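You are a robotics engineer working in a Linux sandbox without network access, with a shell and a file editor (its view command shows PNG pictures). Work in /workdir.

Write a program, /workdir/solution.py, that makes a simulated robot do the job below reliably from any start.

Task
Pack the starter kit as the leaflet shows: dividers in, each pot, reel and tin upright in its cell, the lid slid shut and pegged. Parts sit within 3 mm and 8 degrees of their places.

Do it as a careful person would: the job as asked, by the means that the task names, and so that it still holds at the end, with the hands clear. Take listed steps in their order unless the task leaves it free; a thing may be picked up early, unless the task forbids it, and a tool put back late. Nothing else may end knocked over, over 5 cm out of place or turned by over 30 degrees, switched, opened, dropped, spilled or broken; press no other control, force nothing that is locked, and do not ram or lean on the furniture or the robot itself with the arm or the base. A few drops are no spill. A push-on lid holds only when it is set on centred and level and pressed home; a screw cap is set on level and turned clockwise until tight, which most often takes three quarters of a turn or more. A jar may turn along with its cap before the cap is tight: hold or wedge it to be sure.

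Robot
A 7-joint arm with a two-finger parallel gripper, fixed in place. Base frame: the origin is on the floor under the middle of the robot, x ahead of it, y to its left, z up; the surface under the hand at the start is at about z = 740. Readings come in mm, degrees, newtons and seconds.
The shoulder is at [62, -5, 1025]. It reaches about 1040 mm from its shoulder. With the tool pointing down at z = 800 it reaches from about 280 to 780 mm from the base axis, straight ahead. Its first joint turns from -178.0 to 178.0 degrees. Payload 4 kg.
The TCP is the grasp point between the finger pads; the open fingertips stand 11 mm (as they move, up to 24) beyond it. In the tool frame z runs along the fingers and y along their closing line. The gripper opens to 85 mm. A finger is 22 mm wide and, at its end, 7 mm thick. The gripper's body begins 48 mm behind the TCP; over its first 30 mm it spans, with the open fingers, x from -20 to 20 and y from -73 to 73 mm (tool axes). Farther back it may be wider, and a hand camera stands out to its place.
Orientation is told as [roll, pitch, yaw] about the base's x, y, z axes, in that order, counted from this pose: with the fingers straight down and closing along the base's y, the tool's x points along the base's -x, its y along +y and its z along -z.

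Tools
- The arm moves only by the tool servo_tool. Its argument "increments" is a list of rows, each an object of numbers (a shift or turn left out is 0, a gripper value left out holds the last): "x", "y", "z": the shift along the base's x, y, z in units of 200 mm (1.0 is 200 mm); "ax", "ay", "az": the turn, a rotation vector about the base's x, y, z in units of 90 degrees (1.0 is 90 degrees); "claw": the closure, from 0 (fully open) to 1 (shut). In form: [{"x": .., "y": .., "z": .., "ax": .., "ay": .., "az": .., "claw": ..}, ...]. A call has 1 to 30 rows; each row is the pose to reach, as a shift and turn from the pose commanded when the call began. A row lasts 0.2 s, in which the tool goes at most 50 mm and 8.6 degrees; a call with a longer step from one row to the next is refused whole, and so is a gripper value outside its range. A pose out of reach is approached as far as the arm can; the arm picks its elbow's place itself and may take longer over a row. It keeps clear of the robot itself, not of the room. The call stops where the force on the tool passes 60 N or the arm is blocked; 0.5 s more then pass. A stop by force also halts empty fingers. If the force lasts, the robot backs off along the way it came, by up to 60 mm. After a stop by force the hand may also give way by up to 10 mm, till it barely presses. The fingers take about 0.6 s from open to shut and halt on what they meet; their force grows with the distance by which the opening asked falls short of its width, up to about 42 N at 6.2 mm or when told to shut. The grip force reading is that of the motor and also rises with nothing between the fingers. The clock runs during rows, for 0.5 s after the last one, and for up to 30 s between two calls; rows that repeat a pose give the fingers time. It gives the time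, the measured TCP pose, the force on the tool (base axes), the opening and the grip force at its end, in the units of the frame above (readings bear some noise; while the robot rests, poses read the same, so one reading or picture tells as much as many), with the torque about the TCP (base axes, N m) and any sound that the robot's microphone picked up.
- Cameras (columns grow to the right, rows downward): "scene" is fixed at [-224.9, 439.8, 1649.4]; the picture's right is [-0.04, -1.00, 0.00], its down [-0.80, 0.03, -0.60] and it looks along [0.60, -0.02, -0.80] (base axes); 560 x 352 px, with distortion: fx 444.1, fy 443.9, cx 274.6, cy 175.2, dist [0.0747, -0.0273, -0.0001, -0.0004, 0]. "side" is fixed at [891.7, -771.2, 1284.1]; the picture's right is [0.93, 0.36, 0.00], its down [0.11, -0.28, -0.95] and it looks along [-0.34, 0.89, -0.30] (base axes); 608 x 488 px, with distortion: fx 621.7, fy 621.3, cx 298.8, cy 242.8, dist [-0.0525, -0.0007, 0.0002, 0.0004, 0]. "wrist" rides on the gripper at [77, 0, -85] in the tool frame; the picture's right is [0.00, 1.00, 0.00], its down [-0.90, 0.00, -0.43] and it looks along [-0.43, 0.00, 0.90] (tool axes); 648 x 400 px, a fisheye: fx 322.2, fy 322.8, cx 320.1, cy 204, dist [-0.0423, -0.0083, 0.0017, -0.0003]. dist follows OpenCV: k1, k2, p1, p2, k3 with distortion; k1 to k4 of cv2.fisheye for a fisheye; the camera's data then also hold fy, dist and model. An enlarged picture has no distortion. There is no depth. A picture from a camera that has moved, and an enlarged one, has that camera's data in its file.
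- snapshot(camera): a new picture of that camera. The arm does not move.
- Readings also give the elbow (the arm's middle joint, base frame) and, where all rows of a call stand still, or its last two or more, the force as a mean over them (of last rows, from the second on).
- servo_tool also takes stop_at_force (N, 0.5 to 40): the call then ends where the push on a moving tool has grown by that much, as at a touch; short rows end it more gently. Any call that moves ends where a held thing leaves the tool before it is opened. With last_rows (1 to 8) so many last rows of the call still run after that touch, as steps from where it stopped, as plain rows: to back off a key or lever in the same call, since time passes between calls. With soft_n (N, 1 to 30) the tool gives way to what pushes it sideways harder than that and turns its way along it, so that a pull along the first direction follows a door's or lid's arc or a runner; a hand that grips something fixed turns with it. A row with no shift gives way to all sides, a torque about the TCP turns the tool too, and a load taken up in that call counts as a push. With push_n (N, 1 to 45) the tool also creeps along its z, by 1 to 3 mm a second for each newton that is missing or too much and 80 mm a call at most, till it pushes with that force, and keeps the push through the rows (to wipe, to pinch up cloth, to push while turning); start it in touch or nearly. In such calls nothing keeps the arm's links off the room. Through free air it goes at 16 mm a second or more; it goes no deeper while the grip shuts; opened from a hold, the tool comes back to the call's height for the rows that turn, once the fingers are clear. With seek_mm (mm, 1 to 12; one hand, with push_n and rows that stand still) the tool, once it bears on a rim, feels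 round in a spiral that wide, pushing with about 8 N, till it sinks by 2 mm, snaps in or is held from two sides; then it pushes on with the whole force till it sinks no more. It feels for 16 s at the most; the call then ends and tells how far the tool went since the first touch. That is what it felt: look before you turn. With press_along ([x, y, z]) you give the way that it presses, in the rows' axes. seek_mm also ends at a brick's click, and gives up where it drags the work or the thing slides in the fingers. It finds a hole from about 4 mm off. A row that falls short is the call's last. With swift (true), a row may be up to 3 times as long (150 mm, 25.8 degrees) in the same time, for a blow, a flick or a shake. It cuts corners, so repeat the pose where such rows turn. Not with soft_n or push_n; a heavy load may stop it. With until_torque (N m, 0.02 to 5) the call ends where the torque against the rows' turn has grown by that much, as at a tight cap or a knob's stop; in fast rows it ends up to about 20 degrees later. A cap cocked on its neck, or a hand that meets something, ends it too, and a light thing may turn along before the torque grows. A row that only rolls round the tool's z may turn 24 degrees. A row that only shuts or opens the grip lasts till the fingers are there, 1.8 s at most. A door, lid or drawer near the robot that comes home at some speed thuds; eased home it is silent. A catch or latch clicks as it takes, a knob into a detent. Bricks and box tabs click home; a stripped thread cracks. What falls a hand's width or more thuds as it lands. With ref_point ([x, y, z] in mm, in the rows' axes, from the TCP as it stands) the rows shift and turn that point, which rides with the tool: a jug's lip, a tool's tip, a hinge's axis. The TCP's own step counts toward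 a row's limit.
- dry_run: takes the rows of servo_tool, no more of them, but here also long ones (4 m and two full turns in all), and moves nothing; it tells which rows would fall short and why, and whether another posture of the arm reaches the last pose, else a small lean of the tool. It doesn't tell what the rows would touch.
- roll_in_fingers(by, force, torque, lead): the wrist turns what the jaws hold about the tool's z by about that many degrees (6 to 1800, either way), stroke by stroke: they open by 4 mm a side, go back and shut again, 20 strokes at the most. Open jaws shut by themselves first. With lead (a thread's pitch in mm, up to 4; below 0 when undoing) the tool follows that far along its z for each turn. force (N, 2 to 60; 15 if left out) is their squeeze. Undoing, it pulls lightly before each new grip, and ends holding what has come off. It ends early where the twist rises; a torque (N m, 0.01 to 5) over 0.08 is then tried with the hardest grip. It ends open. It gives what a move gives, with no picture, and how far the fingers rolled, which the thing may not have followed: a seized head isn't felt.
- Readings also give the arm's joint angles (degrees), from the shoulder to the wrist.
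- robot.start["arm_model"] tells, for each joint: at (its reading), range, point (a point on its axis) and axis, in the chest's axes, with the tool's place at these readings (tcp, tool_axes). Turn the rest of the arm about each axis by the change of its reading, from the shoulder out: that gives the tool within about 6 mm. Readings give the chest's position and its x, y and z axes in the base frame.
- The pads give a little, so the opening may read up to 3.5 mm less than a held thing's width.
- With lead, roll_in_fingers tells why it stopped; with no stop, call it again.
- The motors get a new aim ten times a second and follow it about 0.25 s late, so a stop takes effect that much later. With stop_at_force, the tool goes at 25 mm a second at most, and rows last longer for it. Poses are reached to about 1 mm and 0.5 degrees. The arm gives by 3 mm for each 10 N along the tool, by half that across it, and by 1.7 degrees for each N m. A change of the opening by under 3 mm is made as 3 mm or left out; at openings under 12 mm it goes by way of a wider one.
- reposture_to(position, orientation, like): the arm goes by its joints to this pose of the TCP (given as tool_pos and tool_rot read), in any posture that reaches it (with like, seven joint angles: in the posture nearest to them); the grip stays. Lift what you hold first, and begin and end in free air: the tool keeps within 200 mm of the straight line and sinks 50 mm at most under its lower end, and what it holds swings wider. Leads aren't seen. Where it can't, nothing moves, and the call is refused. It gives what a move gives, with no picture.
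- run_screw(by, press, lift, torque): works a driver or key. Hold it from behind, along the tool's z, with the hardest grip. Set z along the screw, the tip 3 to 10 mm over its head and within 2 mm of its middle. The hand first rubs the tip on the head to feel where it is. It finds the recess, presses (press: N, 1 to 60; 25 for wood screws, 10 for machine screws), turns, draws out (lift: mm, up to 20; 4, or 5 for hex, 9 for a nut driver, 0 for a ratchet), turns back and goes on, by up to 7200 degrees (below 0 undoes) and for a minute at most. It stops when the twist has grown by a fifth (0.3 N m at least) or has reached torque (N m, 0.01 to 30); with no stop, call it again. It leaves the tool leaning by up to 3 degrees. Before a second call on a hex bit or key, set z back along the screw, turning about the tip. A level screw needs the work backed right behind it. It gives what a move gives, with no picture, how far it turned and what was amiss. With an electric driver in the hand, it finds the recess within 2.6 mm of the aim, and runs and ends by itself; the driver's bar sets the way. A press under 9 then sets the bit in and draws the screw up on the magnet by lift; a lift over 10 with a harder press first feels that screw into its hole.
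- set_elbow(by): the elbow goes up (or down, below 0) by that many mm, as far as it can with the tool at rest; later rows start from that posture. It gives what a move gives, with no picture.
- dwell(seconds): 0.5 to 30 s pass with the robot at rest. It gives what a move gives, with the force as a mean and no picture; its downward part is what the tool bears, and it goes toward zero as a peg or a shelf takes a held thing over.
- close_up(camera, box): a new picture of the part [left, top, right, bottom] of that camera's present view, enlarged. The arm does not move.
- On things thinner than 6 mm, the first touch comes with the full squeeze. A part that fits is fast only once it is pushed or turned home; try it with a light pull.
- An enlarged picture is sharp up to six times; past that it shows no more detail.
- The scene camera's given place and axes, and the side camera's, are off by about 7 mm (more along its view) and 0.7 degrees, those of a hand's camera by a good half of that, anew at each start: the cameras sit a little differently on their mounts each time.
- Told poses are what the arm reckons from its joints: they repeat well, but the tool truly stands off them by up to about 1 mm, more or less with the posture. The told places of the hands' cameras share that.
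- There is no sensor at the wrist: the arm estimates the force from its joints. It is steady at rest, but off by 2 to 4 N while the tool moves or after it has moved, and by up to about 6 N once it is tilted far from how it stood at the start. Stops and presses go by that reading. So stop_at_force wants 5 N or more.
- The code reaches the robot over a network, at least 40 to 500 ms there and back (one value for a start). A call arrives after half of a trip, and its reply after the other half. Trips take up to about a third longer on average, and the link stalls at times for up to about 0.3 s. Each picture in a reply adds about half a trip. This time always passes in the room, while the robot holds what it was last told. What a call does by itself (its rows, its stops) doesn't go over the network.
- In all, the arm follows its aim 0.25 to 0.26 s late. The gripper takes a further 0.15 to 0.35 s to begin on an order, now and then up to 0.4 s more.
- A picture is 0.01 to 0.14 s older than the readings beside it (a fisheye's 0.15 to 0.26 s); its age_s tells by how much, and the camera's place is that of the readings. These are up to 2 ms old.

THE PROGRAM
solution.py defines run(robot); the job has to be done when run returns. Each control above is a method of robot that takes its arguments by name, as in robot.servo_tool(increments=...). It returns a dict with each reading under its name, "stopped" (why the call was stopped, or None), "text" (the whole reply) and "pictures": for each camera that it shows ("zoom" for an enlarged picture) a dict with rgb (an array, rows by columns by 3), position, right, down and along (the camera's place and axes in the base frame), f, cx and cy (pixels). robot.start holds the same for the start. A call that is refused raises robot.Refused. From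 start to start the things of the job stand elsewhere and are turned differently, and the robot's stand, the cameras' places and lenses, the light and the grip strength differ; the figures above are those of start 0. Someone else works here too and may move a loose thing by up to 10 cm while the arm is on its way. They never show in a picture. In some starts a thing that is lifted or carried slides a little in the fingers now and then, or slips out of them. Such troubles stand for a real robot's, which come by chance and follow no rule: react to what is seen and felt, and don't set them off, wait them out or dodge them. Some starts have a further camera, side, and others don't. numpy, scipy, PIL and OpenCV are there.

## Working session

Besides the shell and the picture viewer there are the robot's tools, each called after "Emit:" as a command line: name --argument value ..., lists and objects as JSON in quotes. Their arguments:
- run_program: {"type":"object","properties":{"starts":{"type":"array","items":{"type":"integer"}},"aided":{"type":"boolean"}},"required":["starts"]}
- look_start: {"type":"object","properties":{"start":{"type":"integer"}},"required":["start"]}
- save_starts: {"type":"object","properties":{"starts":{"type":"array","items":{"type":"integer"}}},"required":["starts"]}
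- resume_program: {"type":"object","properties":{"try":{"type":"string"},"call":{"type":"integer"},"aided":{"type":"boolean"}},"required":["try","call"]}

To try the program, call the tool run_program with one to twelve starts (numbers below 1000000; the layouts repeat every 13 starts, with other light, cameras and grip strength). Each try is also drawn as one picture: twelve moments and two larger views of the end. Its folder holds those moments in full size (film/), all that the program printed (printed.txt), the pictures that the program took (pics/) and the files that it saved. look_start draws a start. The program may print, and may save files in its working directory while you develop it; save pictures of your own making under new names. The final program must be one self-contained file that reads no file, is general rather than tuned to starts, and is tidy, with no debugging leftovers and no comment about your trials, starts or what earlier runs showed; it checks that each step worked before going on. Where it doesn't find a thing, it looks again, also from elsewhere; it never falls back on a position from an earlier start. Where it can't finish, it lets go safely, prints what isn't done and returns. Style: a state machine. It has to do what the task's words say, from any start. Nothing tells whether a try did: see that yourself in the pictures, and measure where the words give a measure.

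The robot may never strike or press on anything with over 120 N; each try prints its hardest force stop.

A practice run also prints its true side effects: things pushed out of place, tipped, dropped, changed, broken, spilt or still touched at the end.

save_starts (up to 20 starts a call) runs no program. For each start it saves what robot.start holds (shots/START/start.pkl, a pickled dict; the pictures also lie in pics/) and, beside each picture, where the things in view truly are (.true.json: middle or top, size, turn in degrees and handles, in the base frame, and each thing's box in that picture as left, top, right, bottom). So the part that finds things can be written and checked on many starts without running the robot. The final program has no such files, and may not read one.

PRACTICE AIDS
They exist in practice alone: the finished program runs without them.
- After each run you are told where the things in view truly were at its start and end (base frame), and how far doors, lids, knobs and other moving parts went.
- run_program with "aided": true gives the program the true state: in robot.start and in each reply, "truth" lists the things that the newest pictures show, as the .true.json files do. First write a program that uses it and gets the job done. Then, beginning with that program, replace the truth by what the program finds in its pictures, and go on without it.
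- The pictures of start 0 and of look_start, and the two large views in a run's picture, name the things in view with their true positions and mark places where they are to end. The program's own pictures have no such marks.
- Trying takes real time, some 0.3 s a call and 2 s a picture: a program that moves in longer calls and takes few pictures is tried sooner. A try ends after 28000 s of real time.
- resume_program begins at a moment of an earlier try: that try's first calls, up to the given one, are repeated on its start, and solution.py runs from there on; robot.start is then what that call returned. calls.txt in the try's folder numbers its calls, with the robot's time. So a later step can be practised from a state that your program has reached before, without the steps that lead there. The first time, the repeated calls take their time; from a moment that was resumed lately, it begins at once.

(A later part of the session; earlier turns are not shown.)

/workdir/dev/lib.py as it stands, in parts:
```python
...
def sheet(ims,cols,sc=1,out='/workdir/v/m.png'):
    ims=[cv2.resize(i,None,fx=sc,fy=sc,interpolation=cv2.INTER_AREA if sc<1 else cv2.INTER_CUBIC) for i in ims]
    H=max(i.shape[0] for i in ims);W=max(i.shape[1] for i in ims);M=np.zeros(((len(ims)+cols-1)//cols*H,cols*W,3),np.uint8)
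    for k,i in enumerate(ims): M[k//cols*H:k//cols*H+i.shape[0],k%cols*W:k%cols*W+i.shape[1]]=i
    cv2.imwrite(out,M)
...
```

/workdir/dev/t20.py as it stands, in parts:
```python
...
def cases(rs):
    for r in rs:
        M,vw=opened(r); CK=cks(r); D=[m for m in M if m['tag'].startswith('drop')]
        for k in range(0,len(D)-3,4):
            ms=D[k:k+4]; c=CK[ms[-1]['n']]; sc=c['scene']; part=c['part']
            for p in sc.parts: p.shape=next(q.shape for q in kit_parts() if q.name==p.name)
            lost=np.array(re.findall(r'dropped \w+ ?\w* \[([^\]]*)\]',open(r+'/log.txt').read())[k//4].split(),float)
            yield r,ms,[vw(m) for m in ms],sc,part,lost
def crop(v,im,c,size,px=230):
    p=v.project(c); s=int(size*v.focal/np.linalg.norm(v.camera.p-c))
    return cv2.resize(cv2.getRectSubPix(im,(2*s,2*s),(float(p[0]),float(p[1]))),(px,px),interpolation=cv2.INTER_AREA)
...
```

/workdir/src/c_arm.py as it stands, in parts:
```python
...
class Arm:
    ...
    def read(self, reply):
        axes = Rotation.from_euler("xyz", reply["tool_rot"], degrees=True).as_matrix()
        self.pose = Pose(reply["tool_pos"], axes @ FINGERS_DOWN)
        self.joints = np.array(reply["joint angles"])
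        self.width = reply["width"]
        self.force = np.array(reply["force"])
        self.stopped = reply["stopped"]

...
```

```bash
cd /workdir && cat src/d_view.py; cat dev/drive.py dev/spy.py dev/helpers.py dev/lib.py dev/ed.py
```

```text
# ---------------------------------------------------------------- pictures

TABLE = 740.0
CAMERA = Pose((77, 0, -85), turn(-25.5 * Y) @ turn(90 * Z))


def overshoot(beyond):
    """Distance to a body (below 0 inside it), from the distances beyond its faces."""
    return np.linalg.norm(np.maximum(beyond, 0), axis=-1) + np.minimum(beyond.max(-1), 0)


class Solid:
    """A cuboid between two corners of a frame."""

    def __init__(self, low, high, pose=Pose()):
        self.low, self.high, self.pose = np.array(low, float), np.array(high, float), pose

    def placed(self, pose):
        return Solid(self.low, self.high, pose @ self.pose)

    def hides(self, eye, points, slack=0.3):
        """For each point: does the cuboid lie between it and the eye?"""
        into = self.pose.inv()
        eye, rays = into(eye), into(points) - into(eye)
        rays = np.where(np.abs(rays) < 1e-9, 1e-9, rays)
        a, b = (self.low + slack - eye) / rays, (self.high - slack - eye) / rays
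        enter, leave = np.minimum(a, b).max(-1), np.maximum(a, b).min(-1)
        return (enter < leave) & (enter < 1) & (leave > 0)

    def distance(self, points):
        local = self.pose.inv()(points)
        return overshoot(np.maximum(self.low - local, local - self.high))

    def points(self):
        spans = [np.linspace(low, high, 2 + int((high - low) / 25)) for low, high in zip(self.low, self.high)]
        return self.pose(list(itertools.product(*spans)))

    def lowest(self):
        return self.points()[:, 2].min()

    def skin(self):
        """Patches of the surface: rows of a point and a normal as long as the patch is large."""
        size, rows = self.high - self.low, []
        counts = np.ceil(size / 10).astype(int)
        for axis, side in itertools.product(range(3), (0, 1)):
            spans = [[side] if k == axis else (np.arange(counts[k]) + 0.5) / counts[k] for k in range(3)]
            points = self.low + size * np.array(list(itertools.product(*spans)))
            normal = np.eye(3)[axis] * (2 * side - 1) * size.prod() / size[axis] / len(points)
            rows += [[*point, *normal] for point in points]
        return np.array(rows)


class Column:
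    """A cylinder that stands on the origin of a frame."""

    def __init__(self, radius, height, pose=Pose()):
        self.radius, self.height, self.pose = radius, height, pose

    def placed(self, pose):
        return Column(self.radius, self.height, pose @ self.pose)

    def distance(self, points):
        local = self.pose.inv()(points)
        return overshoot(np.stack([np.hypot(local[..., 0], local[..., 1]) - self.radius,
                                   np.abs(local[..., 2] - self.height / 2) - self.height / 2], -1))

    def points(self):
        return self.pose([self.radius * direction(angle) + z * Z
                          for angle in range(0, 360, 45) for z in (0, self.height)])

    def lowest(self):
        up = self.pose.R[2]
        return self.pose.p[2] + min(0, self.height * up[2]) - self.radius * np.hypot(*up[:2])

    def hides(self, eye, points):
        """For each point: does the cylinder lie between it and the eye, as far as the nearest 100 mm show?"""
        way = points + np.multiply.outer(np.arange(4, 100, 6.0), unit(eye - points))
        return (self.distance(way) < -0.5).any(0)

    def skin(self):
        radius, height = self.radius, self.height
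        rows = [[*self.pose(radius * out + share * height * Z), *out * np.pi * radius * height / 24]
                for out in RIM_POINTS for share in (0.12, 0.37, 0.63, 0.88)]
        rows += [[*self.pose(share * radius * out + end * height * Z), *Z * (2 * end - 1) * np.pi * radius ** 2 / 24]
                 for out in RIM_POINTS for share in (0.5, 0.87) for end in (0, 1)]
        return np.array(rows)


def finger_solids(opening):
    tip, half = tip_length(opening), opening / 2
    parts = [((-12.5, half - 1.5, tip - 39), (12.5, half + 9, tip + 1.5)),
             ((-9, half, tip - 39), (9, half + 15, tip - 3)),
             ((-10, half / 2 - 2, tip - 60), (10, half + 24, tip - 38)),
             ((-18, 0, -70), (18, max(half + 30, 60), tip - 58))]
    return [Solid(low, high, level((0, 0, 0), yaw)) for low, high in parts for yaw in (0, 180)]


# Colours as the logarithms of red / green and blue / green, counted from grey.
GREY = np.array([0.2, 0.18])
HUES = {"table": (-0.2, -0.18), "wood": (0.3, -0.43), "brass": (0.14, -0.7), "red": (1.0, 0.0),
        "yellow": (0.22, -1.05), "green": (-0.58, -0.66), "purple": (0.3, 0.65), "pink": (0.8, 0.34),
        "blue": (-0.45, 0.65)}


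def ramp(value, low, high):
    return np.clip((value - low) / (high - low), 0, 1)


def colour_masks(image):
    """For each named colour a picture of how much each pixel has it, from 0 to 1."""
    logs = np.log(cv2.GaussianBlur(image, (0, 0), 0.8) + 6 * np.exp([GREY[0], 0, GREY[1]], dtype=np.float32))
    chroma = (logs[..., ::2] - logs[..., 1:2] - GREY).astype(np.float32)
    masks = {}
    for name, hue in HUES.items():
        size = np.hypot(*hue)
        along, across = chroma @ hue / size, np.abs(chroma @ (hue[1], -hue[0])) / size
        low, spread = (0.25 if name == "table" else 0.45), (0.25 if name == "blue" else 0.07)
        masks[name] = (ramp(along / size, low, low + 0.2) * ramp(along / size, 2.1, 1.7)
                       * ramp(across - spread * along, 0.12, 0.06))
    light = logs[..., 1] - np.median(logs[..., 1][masks["table"] >= masks["table"].max() - 0.1])
    tint = np.linalg.norm(chroma, axis=2)
    around = cv2.medianBlur((40 * light + 128).clip(0, 255).astype(np.uint8), 15) / 40 - 3.2
    masks["table"] *= ramp(light, -1.5, -1.2)
    masks["other"] = 1 - masks["table"]
    masks["grey"] = ramp(tint, 0.24, 0.16) * ramp(light, -1.7, -1.3) * (1 - masks["table"])
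    masks["white"] = ramp(tint, 0.16, 0.09) * ramp(light, -0.8, -0.4)
    masks["dark"] = ramp(light, -0.5, -0.8) * (1 - masks["table"])
    red, blue = chroma[..., 0], chroma[..., 1]
    brown = (ramp(blue + 0.55 * red, -0.2, 0.05) * ramp(blue + 0.1 * red, 0.1, 0.04) * ramp(red, 0.06, 0.13)
             * ramp(red, 0.75, 0.6) * ramp(light, 0.1, -0.2)).astype(np.float32)
    brown -= cv2.morphologyEx(cv2.blur(brown, (9, 9)), cv2.MORPH_OPEN, np.ones((75, 75)))
    masks["brown"] = ramp(brown, 0.15, 0.4)
    masks["line"] = ramp(around - light, 0.08, 0.3) * ramp(around, -1.0, -0.6)
    return {name: mask.astype(np.float32) for name, mask in masks.items()}


class View:
    """An enlarged picture of the hand camera. Its colours are scaled so that the table is grey."""

    def __init__(self, picture, hand, opening):
        left, _, right = np.linalg.svd(np.c_[picture["right"], picture["down"], picture["along"]])
        self.told = self.camera = Pose(picture["position"], left @ right)
        self.focal, self.centre = picture["f"], np.array([picture["cx"], picture["cy"]])
        self.image = picture["rgb"].astype(np.float32)
        self.masks = None
        self.fingers = [solid.placed(hand) for solid in finger_solids(opening)]

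    def table_colour(self):
        pixels = self.image.reshape(-1, 3)[::7]
        green = pixels[(pixels[:, 1] > 1.08 * pixels[:, 0]) & (pixels[:, 1] > 0.95 * pixels[:, 2])
                       & (pixels[:, 1] > 60) & (pixels[:, 1] < 250)]
        return green / green[:, 1:2]

    def balance(self, table_colour):
        self.image /= table_colour.astype(np.float32)

    def mask(self, colour):
        self.masks = self.masks or colour_masks(self.image)
        return self.masks[colour]

    def correct(self, mount):
        self.camera = self.told.nudged(mount)

    def project(self, points, camera=None):
        local = (camera or self.camera).inv()(points)
        return self.centre + self.focal * local[..., :2] / np.maximum(local[..., 2:], 1e-3)

    def rays(self, pixels):
        flat = (np.asarray(pixels, float) - self.centre) / self.focal
        return unit(np.concatenate([flat, np.ones_like(flat[..., :1])], -1) @ self.camera.R.T)

    def sees(self, points, solids=(), border=3):
        pixels = self.project(points)
        seen = ((pixels > border) & (pixels < np.array(self.image.shape[1::-1]) - 1 - border)).all(-1)
        for solid in [*self.fingers, *solids]:
            seen[seen] = ~solid.hides(self.camera.p, points[seen])
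        return seen

    def cover(self, bodies, margin=0):
        """A picture that is 1 where these bodies show, and margin pixels round them."""
        mask = np.zeros(self.image.shape[:2], np.float32)
        for body in bodies:
            corners = self.project(body.points()).clip(-5000, 5000).round().astype(np.int32)
            cv2.fillConvexPoly(mask, cv2.convexHull(corners), 1)
        return cv2.dilate(mask, np.ones((2 * margin + 1,) * 2))

    def sample(self, pixels):
        grid = np.clip(pixels, -1e4, 1e4).astype(np.float32)
        return cv2.remap(self.image, grid, None, cv2.INTER_LINEAR, borderMode=cv2.BORDER_REPLICATE)


# What changes from the inner side of an edge to its outer side, as weights of red, green and blue.
ANY = (0.0, 0.0, 0.0)
DARKER = (-0.33, -0.33, -0.33)
LIGHTER = (0.33, 0.33, 0.33)
GREENER = (-1.0, 1.0, 0.0)
BLUER = (-0.7, 0.0, 0.7)


def edge(a, b, outward, change, spacing=4.0):
    """Sample points of a straight edge: rows of place, direction, outward direction and change."""
    a, b = np.array(a, float), np.array(b, float)
    count = max(3, int(np.linalg.norm(b - a) / spacing))
    places = a + np.outer((np.arange(count) + 0.5) / count, b - a)
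    return np.c_[places, np.tile([*unit(b - a), *outward, *change], (count, 1))]


def ring(centre, radius, change, count=36):
    out = np.array([direction(angle) for angle in np.arange(count) * 360 / count])
    return np.c_[centre + radius * out, np.cross(Z, out), out, np.tile(change, (count, 1))]


class Sighting:
    """The contrast across the visible edges of a shape in one view, around where they are expected."""

    def __init__(self, view, shape, pose, reach, solids=()):
        rows = shape.edges(pose.inv()(view.camera.p))
        solids = [*solids, *(solid.placed(pose) for solid in shape.solids)]
        rows = rows[view.sees(pose(rows[:, :3]), solids)]
        self.view, self.places, self.rows = view, rows[:, :3], rows
        if not len(rows):
            return
        self.pixels = view.project(pose(self.places))
        along = unit(view.project(pose(self.places + 0.1 * rows[:, 3:6])) - self.pixels)
        outward = view.project(pose(self.places + 0.1 * rows[:, 6:9])) - self.pixels
        self.normals = along[:, ::-1] * [-1, 1]
        self.normals *= np.where((self.normals * outward).sum(1) < 0, -1, 1)[:, None]
        self.scale = view.focal / np.median(view.camera.inv()(pose(self.places))[:, 2])
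        blur = float(np.clip(0.18 * self.scale, 0.8, 2.0))
        self.offsets = np.arange(-1, 1.001, 1 / np.ceil(2 * (reach * self.scale + 3 * blur)))
        self.offsets *= len(self.offsets) // 2 / 2
        across = self.pixels[:, None] + self.offsets[:, None] * self.normals[:, None]
        colours = np.mean([view.sample(across + k * blur * along[:, None]) for k in range(-2, 3)], 0)
        slope = gaussian_filter1d(colours, 2 * blur, axis=1, order=1, mode="nearest") * 7 * blur
        slope /= gaussian_filter1d(colours.mean(2), 10 * blur, axis=1, mode="nearest")[..., None] + 15
        grey = slope.mean(2, keepdims=True)
        plain = np.linalg.norm(0.3 * grey + (slope - grey), axis=2)
        change = rows[:, None, 9:]
        self.contrast = np.where(change.any(2), (slope * change).sum(2), plain)

    def shifts(self, pose, camera=None):
        """How far the samples move across their edges, in pixels, with the shape at this pose."""
        return ((self.view.project(pose(self.places), camera) - self.pixels) * self.normals).sum(1)

    def match(self, spread):
        """Per sample: the best edge's offset in pixels, and a weight from 0 (none found) to 1."""
        c = self.contrast
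        peaks = np.where((c[:, 1:-1] > c[:, :-2]) & (c[:, 1:-1] >= c[:, 2:]), c[:, 1:-1], 0).clip(0)
        near = np.exp(-0.5 * (self.offsets[1:-1] / (spread * self.scale + 0.5)) ** 2)
        best = (peaks * near).argmax(1) + 1
        index = np.arange(len(c))
        before, top, after = (c[index, best + k] for k in (-1, 0, 1))
        fine = 0.25 * (before - after) / np.minimum(before - 2 * top + after, -1e-9)
        weight = np.clip((peaks[index, best - 1] - 0.025) / 0.075, 0, 1)
        return self.offsets[best] + fine.clip(-0.5, 0.5), weight


MOUNT_PLAY = np.array([2.0, 2.0, 2.0, 0.25, 0.25, 0.25])


def flat(shift, twist=0.0):
    """The play of a thing that stays on its support: along its three axes, then about them."""
    return np.array([shift, shift, 0, 0, 0, twist], float)


def search(shape, pose, views, play, solids=()):
    """The pose within the play at which the shape's edges meet the most contrast."""
    free = np.flatnonzero(play)
    count = (41, 31, 21, 11, 7, 5)[len(free) - 1]
    grid = np.array(list(itertools.product(np.linspace(-1, 1, count), repeat=len(free))))
    score = -0.01 * (grid ** 2).sum(1)
    for view in views:
        s = Sighting(view, shape, pose, 1.5 * play[:3].max() + 1.5 * play[3:].max(), solids)
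        if len(s.places) > 3:
            slopes = np.array([s.shifts(pose.nudged(0.01 * play * np.eye(6)[axis])) for axis in free]) / 0.01
            blur = 1 + 2 * int(2 * np.abs(slopes).max(0).mean() / count)
            contrast = maximum_filter(s.contrast.clip(0, 0.1) + 0.1 * s.contrast.clip(0, 0.5), (1, blur))
            index = np.rint(2 * (grid @ slopes - s.offsets[0])).astype(int).clip(0, len(s.offsets) - 1)
            score += contrast[np.arange(len(contrast)), index].sum(1)
    six = np.zeros(6)
    six[free] = grid[score.argmax()] * play[free]
    return pose.nudged(six)


def fit(shape, start, views, play, reach=1.5, solids=(), mount=None):
    """Moves the shape within its play till its edges lie on those in the views.

    Returns the pose and the share of its edges that were found. A mount that is given is fitted too.
    """
    play = np.r_[play, MOUNT_PLAY * (mount is not None)]
    free = np.flatnonzero(play)
    stiffness = 1 / play[free] ** 2
    state = np.r_[np.zeros(6), np.zeros(6) if mount is None else mount]
    for spread in [reach / 2 ** k for k in range(6) if reach / 2 ** k > 0.6] + [0.6, 0.4]:
        for view in views if mount is not None else ():
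            view.correct(state[6:])
        sightings = [Sighting(view, shape, start.nudged(state), 2 * spread, solids) for view in views]
        sightings = [s for s in sightings if len(s.places) > 3]
        if not sightings:
            return start, 0.0
        offsets, weights = np.hstack([s.match(spread) for s in sightings])
        scales = np.concatenate([np.full(len(s.places), s.scale) for s in sightings])

        def misses(x):
            """In mm, across the edges."""
            shifts = [s.shifts(start.nudged(x), None if mount is None else s.view.told.nudged(x[6:]))
                      for s in sightings]
            return (np.concatenate(shifts) - offsets) / scales

        if len(free):
            miss, step = misses(state), np.zeros(len(free))
            slopes = np.array([misses(state + 0.01 * np.eye(12)[axis]) - miss for axis in free]).T / 0.01
            for width in spread * np.array([2, 1, 0.7, 0.5, 0.35, 0.35]):
                weighted = slopes.T * weights / (1 + ((miss + slopes @ step) / width) ** 2) ** 2
                step = -np.linalg.solve(weighted @ slopes + np.diag(stiffness),
                                        weighted @ miss + stiffness * state[free])
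            state[free] += step
    if mount is not None:
        mount[:] = state[6:]
    return start.nudged(state), float(np.mean(weights * (np.abs(misses(state)) < 0.3 + 0.7 / scales)))


def locate(shape, pose, views, play, solids=()):
    return fit(shape, search(shape, pose, views, play, solids), views, play, solids=solids)

import copy, os
CK = {}
def checkpoint(job, state):
    h = job.hand
    CK[Spy.me.n] = pickle.dumps(dict(t=Spy.me.state['time_s'], state=state.__name__, box_placed=job.box_placed, middle=job.middle, facing=job.facing, shoulder=job.arm.shoulder, scene=job.scene, part=job.part, aim=job.arm.aim,
                                     hand={k: v for k, v in h.__dict__.items() if k not in ('robot', 'scene', 'arm')}))
    pickle.dump(CK, open('ck.pkl', 'wb'))
def make_job(robot):
    global JOB
    import sys, types
    mod = sys.modules.setdefault(__name__, types.ModuleType(__name__)); mod.__dict__.update(globals())
    robot = Spy(robot)
    if robot.start['time_s'] < 1:
        JOB = job = Job(robot); return job, job.begin
    cks = [pickle.loads(b) for b in pickle.load(open('/workdir/runs/%s/ck.pkl' % FROM, 'rb')).values()]
    c = min(cks, key=lambda c: abs(c['t'] - robot.start['time_s'])); print('resume', c['state'], c['t'])
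    JOB = job = Job.__new__(Job); job.robot = robot; job.scene = c['scene']; job.part = c['part']; job.middle = c['middle']; job.facing = c['facing']; job.troubles = []; job.box_placed = c.get('box_placed', True)
    job.hand = h = Hand.__new__(Hand); h.__dict__.update(c['hand']); h.robot = robot; h.scene = job.scene
    job.arm = h.arm = a = Arm.__new__(Arm); a.robot = robot; a.shoulder = c['shoulder']; a.aim = c['aim']
    a.read(robot.servo_tool(increments=[{}]))
    return job, getattr(job, c['state'])
def run(robot):
    job, state = make_job(robot)
    try: job.run(state)
    except Exception: print(traceback.format_exc())
    builtins.print('packed', sum(p.packed for p in job.scene.parts), 'troubles', len(job.troubles))


import pickle, time, traceback, builtins
np.set_printoptions(suppress=True, precision=1, linewidth=220)
LOG = open('log.txt', 'w')
class Spy:
    me = None
    def __init__(s, robot):
        s.r = robot; s.start = robot.start; s.Refused = robot.Refused; s.truth = robot.start.get('truth', []); s.last = robot.start
        s.known = s.truth; s.pics = []; s.tag = ''; s.n = 0; Spy.me = s; s.state = robot.start
    def __getattr__(s, n):
        def f(**k):
            r = getattr(s.r, n)(**k); s.truth = r.get('truth', s.truth); s.truth = s.truth + [t for t in s.known if t['name'] not in [u['name'] for u in s.truth]]; s.known = s.truth; s.last = r; s.n += 1
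            if 'tool_pos' in r: s.state = r
            if r.get('stopped'): print('  stop:', r['stopped'][:110])
            for cam, p in r.get('pictures', {}).items():
                s.pics.append(dict(n=s.n, tag=s.tag, cam=cam, pic={a: b for a, b in p.items() if a != 'rgb'}, truth=s.truth,
                                   **{a: s.state[a] for a in ('tool_pos', 'tool_rot', 'width', 'time_s')}))
                pickle.dump(s.pics, open('pics.pkl', 'wb'))
            return r
        return f
def print(*a):
    s = Spy.me
    LOG.write(('[%d %.0fs] ' % (s.n, s.state['time_s']) if s else '') + ' '.join(map(str, a)) + '\n'); LOG.flush()
def true(name): return [t for t in Spy.me.truth if name in t['name']]

def tpose(t):
    c = np.array(t['centre'])
    if 'peg' in t['name'] and 'block' not in t['name']:
        if t['tilt'] > 150: return Pose(c + 16 * Z, turn(180 * X))
        if t['tilt'] < 30: return Pose(c - 16 * Z)
        return None
    return level([*c[:2], t['foot_top_z'][0]], t['yaw'])
def nearest(pose, name):
    ts = true({'peg': 'locking', 'lid': 'sliding'}.get(name, name.split()[0] if 'divider' not in name and name != 'kit box' else name))
    return min(ts, key=lambda t: np.linalg.norm(np.array(t['centre']) - pose.p)) if ts else None
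def err(pose, name):
    if pose is None: return 'none'
    t = nearest(pose, name)
    if t is None: return ''
    if tpose(t) is None or 30 < t['tilt'] < 150: return 'true %s yaw %s tilt %s; mine %s %s' % (t['centre'], t['yaw'], t['tilt'], pose(16 * Z), pose.R[:, 2].round(2).tolist())
    return 'err %s %.1f' % ((pose.p - tpose(t).p), wrap(pose.yaw - t['yaw'], 180))
JOB = None
def inbox(part):
    b = true('kit box'); t = nearest(JOB.scene.box @ part.home, part.name)
    if not b or t is None: return ''
    return '%s at %s yaw %.0f tilt %s z %s' % (part.name, (Pose(tpose(b[0]).p, JOB.scene.box.R).inv()(t['centre']) - part.home.p)[:2], wrap(t['yaw'] - b[0]['yaw'] - part.home.yaw, 180), t['tilt'], t['foot_top_z'])
class Tab:
    def __init__(s, pts): s.h = cv2.convexHull(np.float32(pts)[:, :2].copy())
    def margin(s, p): return np.array([cv2.pointPolygonTest(s.h, (float(q[0]), float(q[1])), True) + 45 for q in p.reshape(-1, 3)]).reshape(p.shape[:-1])
Tab.distance = lambda s, p: np.full(p.shape[:-1], np.inf)
def from_truth(job):
    sc = job.scene; sc.box = tpose(true('kit box')[0])
    if sc.rack is None:
        sc.rack = Pose((tpose(true('long')[0]).p + tpose(true('short')[0]).p) / 2, tpose(true('long')[0]).R).at_height(TABLE)
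        sc.table = Tab([t['centre'] for t in Spy.me.truth]); sc.peg_block = tpose(true('peg block')[0]) if true('peg block') else None
    shorts = true('short')
    for p in sc.parts: p.packed = False
    for p in sc.parts:
        home = sc.box @ p.home
        if p.name == 'short divider':
            t = min(shorts, key=lambda t: np.linalg.norm(np.array(t['centre']) - home.p)); shorts.remove(t)
        else: t = nearest(home, p.name)
        p.pose = tpose(t) or p.pose
        if p.pose and np.linalg.norm(p.pose.p - home.p) < 3: p.packed = True
def held_error(hand):
    mine = hand.arm.pose @ hand.grip; part = hand.held; c = mine(part.shape.centre if not isinstance(part.shape, Lid) else 12 * Z); t = nearest(Pose(c), part.name)
    return '' if t is None else '%s tool %s tilt %s' % (part.name, hand.arm.pose.R.T @ (np.array(t['centre']) - c), t['tilt'])
import glob as _g
for _f in sorted(_g.glob("/workdir/src/[a-g]_*.py")): exec(compile("".join(l if not l.endswith("  #D\n") else "\n" for l in open(_f)),_f,"exec"))
exec(open('/workdir/dev/load.py').read())
def hand(m): return Pose(m['tool_pos'],Rotation.from_euler('xyz',m['tool_rot'],degrees=True).as_matrix()@FINGERS_DOWN)
def view(m,col=None,mount=None):
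    v=View(dict(m['pic'],rgb=rgb(m)),hand(m),m['width']); v.raw=rgb(m); v.m=m
    if col is not None: v.balance(col)
    if mount is not None: v.correct(mount)
    return v
def tru(m,name,k=0): return [t for t in m['truth'] if name in t['name']][k]
def tpose(t): return level([*t['centre'][:2],t['foot_top_z'][0]],t['yaw'])
def draw(v,shape,pose,solids=(),im=None,gain=1.0):
    im=np.clip(255*(v.raw[:,:,::-1]/255.*gain)**0.8,0,255).astype(np.uint8).copy() if im is None else im
    s=Sighting(v,shape,pose,1.2,solids)
    if len(s.places):
        off,w=s.match(0.5)
        for p,o,k in zip(s.pixels,off,w):
            good=k>0.5 and abs(o)<0.3*s.scale+0.7
            cv2.circle(im,(int(p[0]*16),int(p[1]*16)),16,(255,255,0) if good else (255,0,255),-1,cv2.LINE_AA,4)
    return im
def sheet(ims,cols,sc=1,out='/workdir/v/m.png'):
    ims=[cv2.resize(i,None,fx=sc,fy=sc,interpolation=cv2.INTER_AREA if sc<1 else cv2.INTER_CUBIC) for i in ims]
    H=max(i.shape[0] for i in ims);W=max(i.shape[1] for i in ims);M=np.zeros(((len(ims)+cols-1)//cols*H,cols*W,3),np.uint8)
    for k,i in enumerate(ims): M[k//cols*H:k//cols*H+i.shape[0],k%cols*W:k%cols*W+i.shape[1]]=i
    cv2.imwrite(out,M)
class Geo:
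    """regress edge offsets on outward and z shifts per edge group"""
    def __init__(s): s.d={}
    def add(s,v,shape,P,key,solids=()):
        g=Sighting(v,shape,P,1.5,solids)
        if not len(g.places): return
        off,w=g.match(0.7)
        a=((v.project(P(g.places+0.1*g.rows[:,6:9]))-g.pixels)*g.normals).sum(1)*10/g.scale
        b=((v.project(P(g.places+0.1*Z))-g.pixels)*g.normals).sum(1)*10/g.scale
        for row,o,k,aa,bb in zip(g.rows,off/g.scale,w,a,b): s.d.setdefault(key(row),[]).append((o,k,aa,bb))
    def show(s):
        for k,v in sorted(s.d.items(),key=str):
            v=np.array(v); g=v[v[:,1]>.5]
            if len(g)<10: print(k,len(v),'few'); continue
            x=least_squares(lambda x:np.r_[g[:,2:]@x-g[:,0],x[1]*.2],[0,0],loss='cauchy',f_scale=.2)
            print(k,len(v),'found %.2f'%(len(g)/len(v)),'med %.2f'%np.median(g[:,0]),'out,dz',x.x,'res %.2f'%np.median(np.abs(x.fun)))
def linekey(row): return ('x %.1f z %.1f'%(row[0],row[2]) if abs(row[6])>.99 else 'y %.1f z %.1f'%(row[1],row[2]) if abs(row[7])>.99 else 'ring z %.1f'%row[2])+' c%.1f'%row[9]
def survey(r,k=0,cal=True):
    M=load(r); S=[m for m in M if m['tag']=='survey']; col=np.median(np.vstack([view(m).table_colour() for m in S[:4]]),0)
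    mount=np.zeros(6)
    if cal:
        import re
        for l in open(r+'/log.txt'):
            g=re.search(r'calib \[([^\]]*)\]',l)
            if g: mount=np.array(g.group(1).split(),float)
    T={}
    for m in S[4*k:4*k+4]:
        for t in m['truth']: T[(t['name'],tuple(t['centre']))]=t
    return [view(m,col,mount) for m in S[4*k:4*k+4]],list(T.values())
import re
def mount_of(r):
    mt=np.zeros(6)
    for l in open(r+'/log.txt'):
        g=re.search(r'calib \[([^\]]*)\]',l)
        if g: mt=np.array(g.group(1).split(),float)
    return mt
def opened(r):
    M=load(r); col=np.median(np.vstack([view(m).table_colour() for m in M[:5]]),0); mt=mount_of(r)
    return M,lambda m:view(m,col,mt)
def sub(path, old, new, count=1):
    path='/workdir/src/'+path if '/' not in path else path
    s=open(path).read(); assert old in s, (path, old); open(path,'w').write(s.replace(old,new,count))
def between(path, a, b, new):
    path='/workdir/src/'+path if '/' not in path else path
    s=open(path).read(); i=s.index(a); j=s.index(b,i) if b else len(s); open(path,'w').write(s[:i]+new+s[j:])
```

```bash
cd /workdir && cat dev/t20.py dev/t23.py dev/drop.py; ls runs | tail -32 | tr '\n' ' '; grep -H "slipped out" runs/*/log.txt | cut -c1-140
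```

```text
exec(open('/workdir/dev/lib.py').read())
import sys,time,types
mod=sys.modules['__main__']
class U(pickle.Unpickler):
    def find_class(s,m,n): return globals()[n] if 'run_path' in m else super().find_class(m,n)
import io
def cks(r): return {n:U(io.BytesIO(b)).load() for n,b in pickle.load(open(r+'/ck.pkl','rb')).items()}
def cases(rs):
    for r in rs:
        M,vw=opened(r); CK=cks(r); D=[m for m in M if m['tag'].startswith('drop')]
        for k in range(0,len(D)-3,4):
            ms=D[k:k+4]; c=CK[ms[-1]['n']]; sc=c['scene']; part=c['part']
            for p in sc.parts: p.shape=next(q.shape for q in kit_parts() if q.name==p.name)
            lost=np.array(re.findall(r'dropped \w+ ?\w* \[([^\]]*)\]',open(r+'/log.txt').read())[k//4].split(),float)
            yield r,ms,[vw(m) for m in ms],sc,part,lost
def crop(v,im,c,size,px=230):
    p=v.project(c); s=int(size*v.focal/np.linalg.norm(v.camera.p-c))
    return cv2.resize(cv2.getRectSubPix(im,(2*s,2*s),(float(p[0]),float(p[1]))),(px,px),interpolation=cv2.INTER_AREA)
if __name__=='__main__' and sys.argv[0].endswith('t20.py'):
    ims=[]; found={}
    for r,ms,V,sc,part,lost in cases(sys.argv[1:]):
        for p in sc.parts:
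            if (r,sc.parts.index(p)) in found: p.pose=found[r,sc.parts.index(p)]
        t0=time.time(); h=Hunt(sc,part,V); S=h.seeds(lost,400,4); t1=time.time(); P,col=h.climb(S); t2=time.time()
        if P is None: print(r,part.name,'none'); continue
        shape=part.shape.over_wood() if isinstance(part.shape,Divider) else part.shape
        Q,sh=fit(shape,P,V,ANY_WAY,reach=2.5,solids=sc.walls()); found[r,sc.parts.index(part)]=Q
        ts=[t for t in ms[-1]['truth'] if part.name.split()[0] in t['name']]; t=min(ts,key=lambda t:np.linalg.norm(Q(shape.centre)-t['centre']))
        print(r[-2:],part.name,len(S),'%.1f %.1fs'%(t1-t0,t2-t1),'col %.2f share %.2f'%(col,sh),(P(shape.centre)-t['centre']).round(1),(Q(shape.centre)-t['centre']).round(1),'tilt %.0f %.0f true %d'%(angle_between(P.R[:,2],Z),angle_between(Q.R[:,2],Z),t['tilt']),'z',t['centre'][2])
        ims.append(crop(V[1],draw(V[1],shape,Q,sc.walls(),gain=1.4),Q(shape.centre),shape.length*.65 if isinstance(shape,Divider) else 40))
    sheet(ims,6)
exec(open('/workdir/dev/t20.py').read().split("if __name__")[0])
ims=[]; found={}
for r,ms,V,sc,part,lost in cases(sys.argv[1:]):
    for p in sc.parts:
        if (r,sc.parts.index(p)) in found: p.pose=found[r,sc.parts.index(p)]
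    t0=time.time(); h=Hunt(sc,part,V); G=h.guesses(lost,400,4); t1=time.time()
    if not G: print(r,part.name,'none'); continue
    merit,Q,sh,kind=h.find(G); t2=time.time(); shape=part.shape.over_wood() if isinstance(part.shape,Divider) else part.shape
    found[r,sc.parts.index(part)]=Q
    ts=[t for t in ms[-1]['truth'] if part.name.split()[0] in t['name']]; t=min(ts,key=lambda t:np.linalg.norm(Q(shape.centre)-t['centre']))
    print(r[-2:],part.name[:6],len(G),'%.0f %.0fs'%(t1-t0,t2-t1),kind,'m %.2f sh %.2f'%(merit,sh),'e %.0f'%min(np.linalg.norm(P(shape.centre)-t['centre']) for P in G),(Q(shape.centre)-t['centre']).round(1),'tilt %.0f true %d'%(angle_between(Q.R[:,2],Z),t['tilt']),'z',t['centre'][2],'box' if sc.in_box(Q.p) else '')
    ims.append(crop(V[1],draw(V[1],shape,Q,h.solids,gain=1.4),Q(shape.centre),shape.length*.65 if isinstance(shape,Divider) else 40))
sheet(ims,6)
exec(open('/workdir/dev/drive.py').read().replace('def run(robot)', 'def run0(robot)'))
def examine_views(job, point):
    hand = job.hand; az = job.arm.azimuth(point)
    for turned, tilt in ((0, 25), (-110, 0), (110, 0), (0, -5)):
        sight = CAMERA(250 * unit(np.array([0, -0.17, 1])))
        options = [(abs(t - tilt) / 5 + abs(y) / 20, [Pose(point - hand_axes(az - 180 + turned + y, t) @ sight, hand_axes(az - 180 + turned + y, t))]) for y in (0, 20, -20, 40, -40) for t in range(-20, 70, 5)]
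        (pose,), = hand.choose('look', options, 0, want=25, least=12)
        hand.travel(pose, 0); hand.picture(WIDE)
def drop(job, rng):
    hand, arm, part, scene = job.hand, job.arm, job.part, job.scene
    goal = Pose(scene.box(part.home.p), arm.aim.R).at_height(CRUISE)
    goal = Pose(goal.p, turn(rng.uniform(-50, 50) * Z) @ goal.R)
    first = hand.lifted(arm.aim, CRUISE); hand.go(first)
    poses = arm.steps(first, goal, 30, True); k = max(1, int(rng.uniform(0.1, 1.15) * len(poses)))
    arm.follow(poses[:k]) if k > 3 else None
    rest = (poses[k:] if k > 3 else poses)[:4] or [poses[-1]]
    hand.held = None; lost = (arm.aim @ hand.grip)(part.shape.centre)
    arm.follow(rest, opening=arm.width + 14); arm.follow([arm.aim] * 5)
    part.pose = None; print('dropped', part.name, lost); Spy.me.tag = 'drop ' + part.name
    hand.go(hand.lifted(arm.aim, 930))
    examine_views(job, np.r_[lost[:2], TABLE + 20])
    name = {'peg': 'locking', 'lid': 'sliding'}.get(part.name, part.name.split()[0])
    print('now', [(t['centre'], t['yaw'], t['tilt'], t['foot_top_z']) for t in true(name)]); checkpoint(job, job.survey)
def run(robot):
    job, state = make_job(robot); seed = int(abs(robot.start['tool_pos'][0]) * 10); rng = np.random.default_rng(seed)
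    mode = seed % 2 if MODE is None else MODE
    try:
        state = state(); state = state(); job.box_placed = True
        for part in job.scene.parts[:4]:
            job.part = part; Spy.me.tag = part.name
            try:
                if part.pose is None: job.look_into_rack()
                job.pick_divider()
                if mode == 1 or (part is job.scene.parts[0] and rng.random() < 0.4): job.insert_divider()
                else: drop(job, rng)
            except Trouble as t: print('Trouble', t); job.hand.withdraw()
        if mode == 1:
            for index in rng.permutation(8):
                job.part = part = job.scene.pots[index]; Spy.me.tag = part.name
                try:
                    if job.pick_pot().__name__ == 'place_pot':
                        if rng.random() < 0.3: job.place_pot(); part.packed = True
                        else: drop(job, rng)
                except Trouble as t: print('Trouble', t); job.hand.withdraw()
        Spy.me.tag = 'end'; job.sweep(); checkpoint(job, job.survey)
    except Exception: print(traceback.format_exc())
MODE = 1
016_start49 016_start50 017_start52 017_start53 018_start65 018_start66 018_start69 018_start74 018_start76 018_start77 019_start69 020_start67 020_start68 020_start69 020_start70 020_start71 020_start73 021_start67 021_start70 021_start75 022_start78 022_start79 022_start80 022_start81 022_start82 022_start83 022_start84 022_start85 022_start86 022_start87 022_start88 022_start89 runs/010_start5/log.txt:    raise Trouble(f"the {part.name} slipped out of the fingers")
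runs/010_start5/log.txt:<run_path>.Trouble: the short divider slipped out of the fingers
runs/013_start6/log.txt:[125 251s] TROUBLE the yellow pot slipped out of the fingers
runs/013_start6/log.txt:[166 332s] TROUBLE the purple pot slipped out of the fingers
runs/017_start52/log.txt:[228 418s] Trouble: the clasp tin slipped out of the fingers.
runs/018_start66/log.txt:[92 209s] Trouble: the short divider slipped out of the fingers.
runs/018_start74/log.txt:[78 145s] Trouble: the short divider slipped out of the fingers.
runs/018_start76/log.txt:[112 207s] Trouble: the green pot slipped out of the fingers.
runs/018_start77/log.txt:[38 83s] Trouble: the long divider slipped out of the fingers.
runs/021_start70/log.txt:[171 381s] Trouble the pink pot slipped out of the fingers
```

```bash
cd /workdir && cat > dev/t24.py <<'E'
exec(open('/workdir/dev/t20.py').read().split("if __name__")[0])
ims=[]
for r,ms,V,sc,part,lost in cases(sys.argv[1:]):
    ts=[t for t in ms[-1]['truth'] if part.name.split()[0] in t['name']]; t=ts[0]
    for k in (1,3):
        im=crop(V[k],np.clip(255*(V[k].raw[:,:,::-1]/255.*1.3)**0.8,0,255).astype(np.uint8),np.array(t['centre']),34,150)
        cv2.putText(im,'%s %d'%(part.name[:6],t['tilt']),(2,12),0,.45,(255,255,255)); ims.append(im)
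sheet(ims,8)
E
python dev/t24.py runs/021_*
```

```text
(no output)
```

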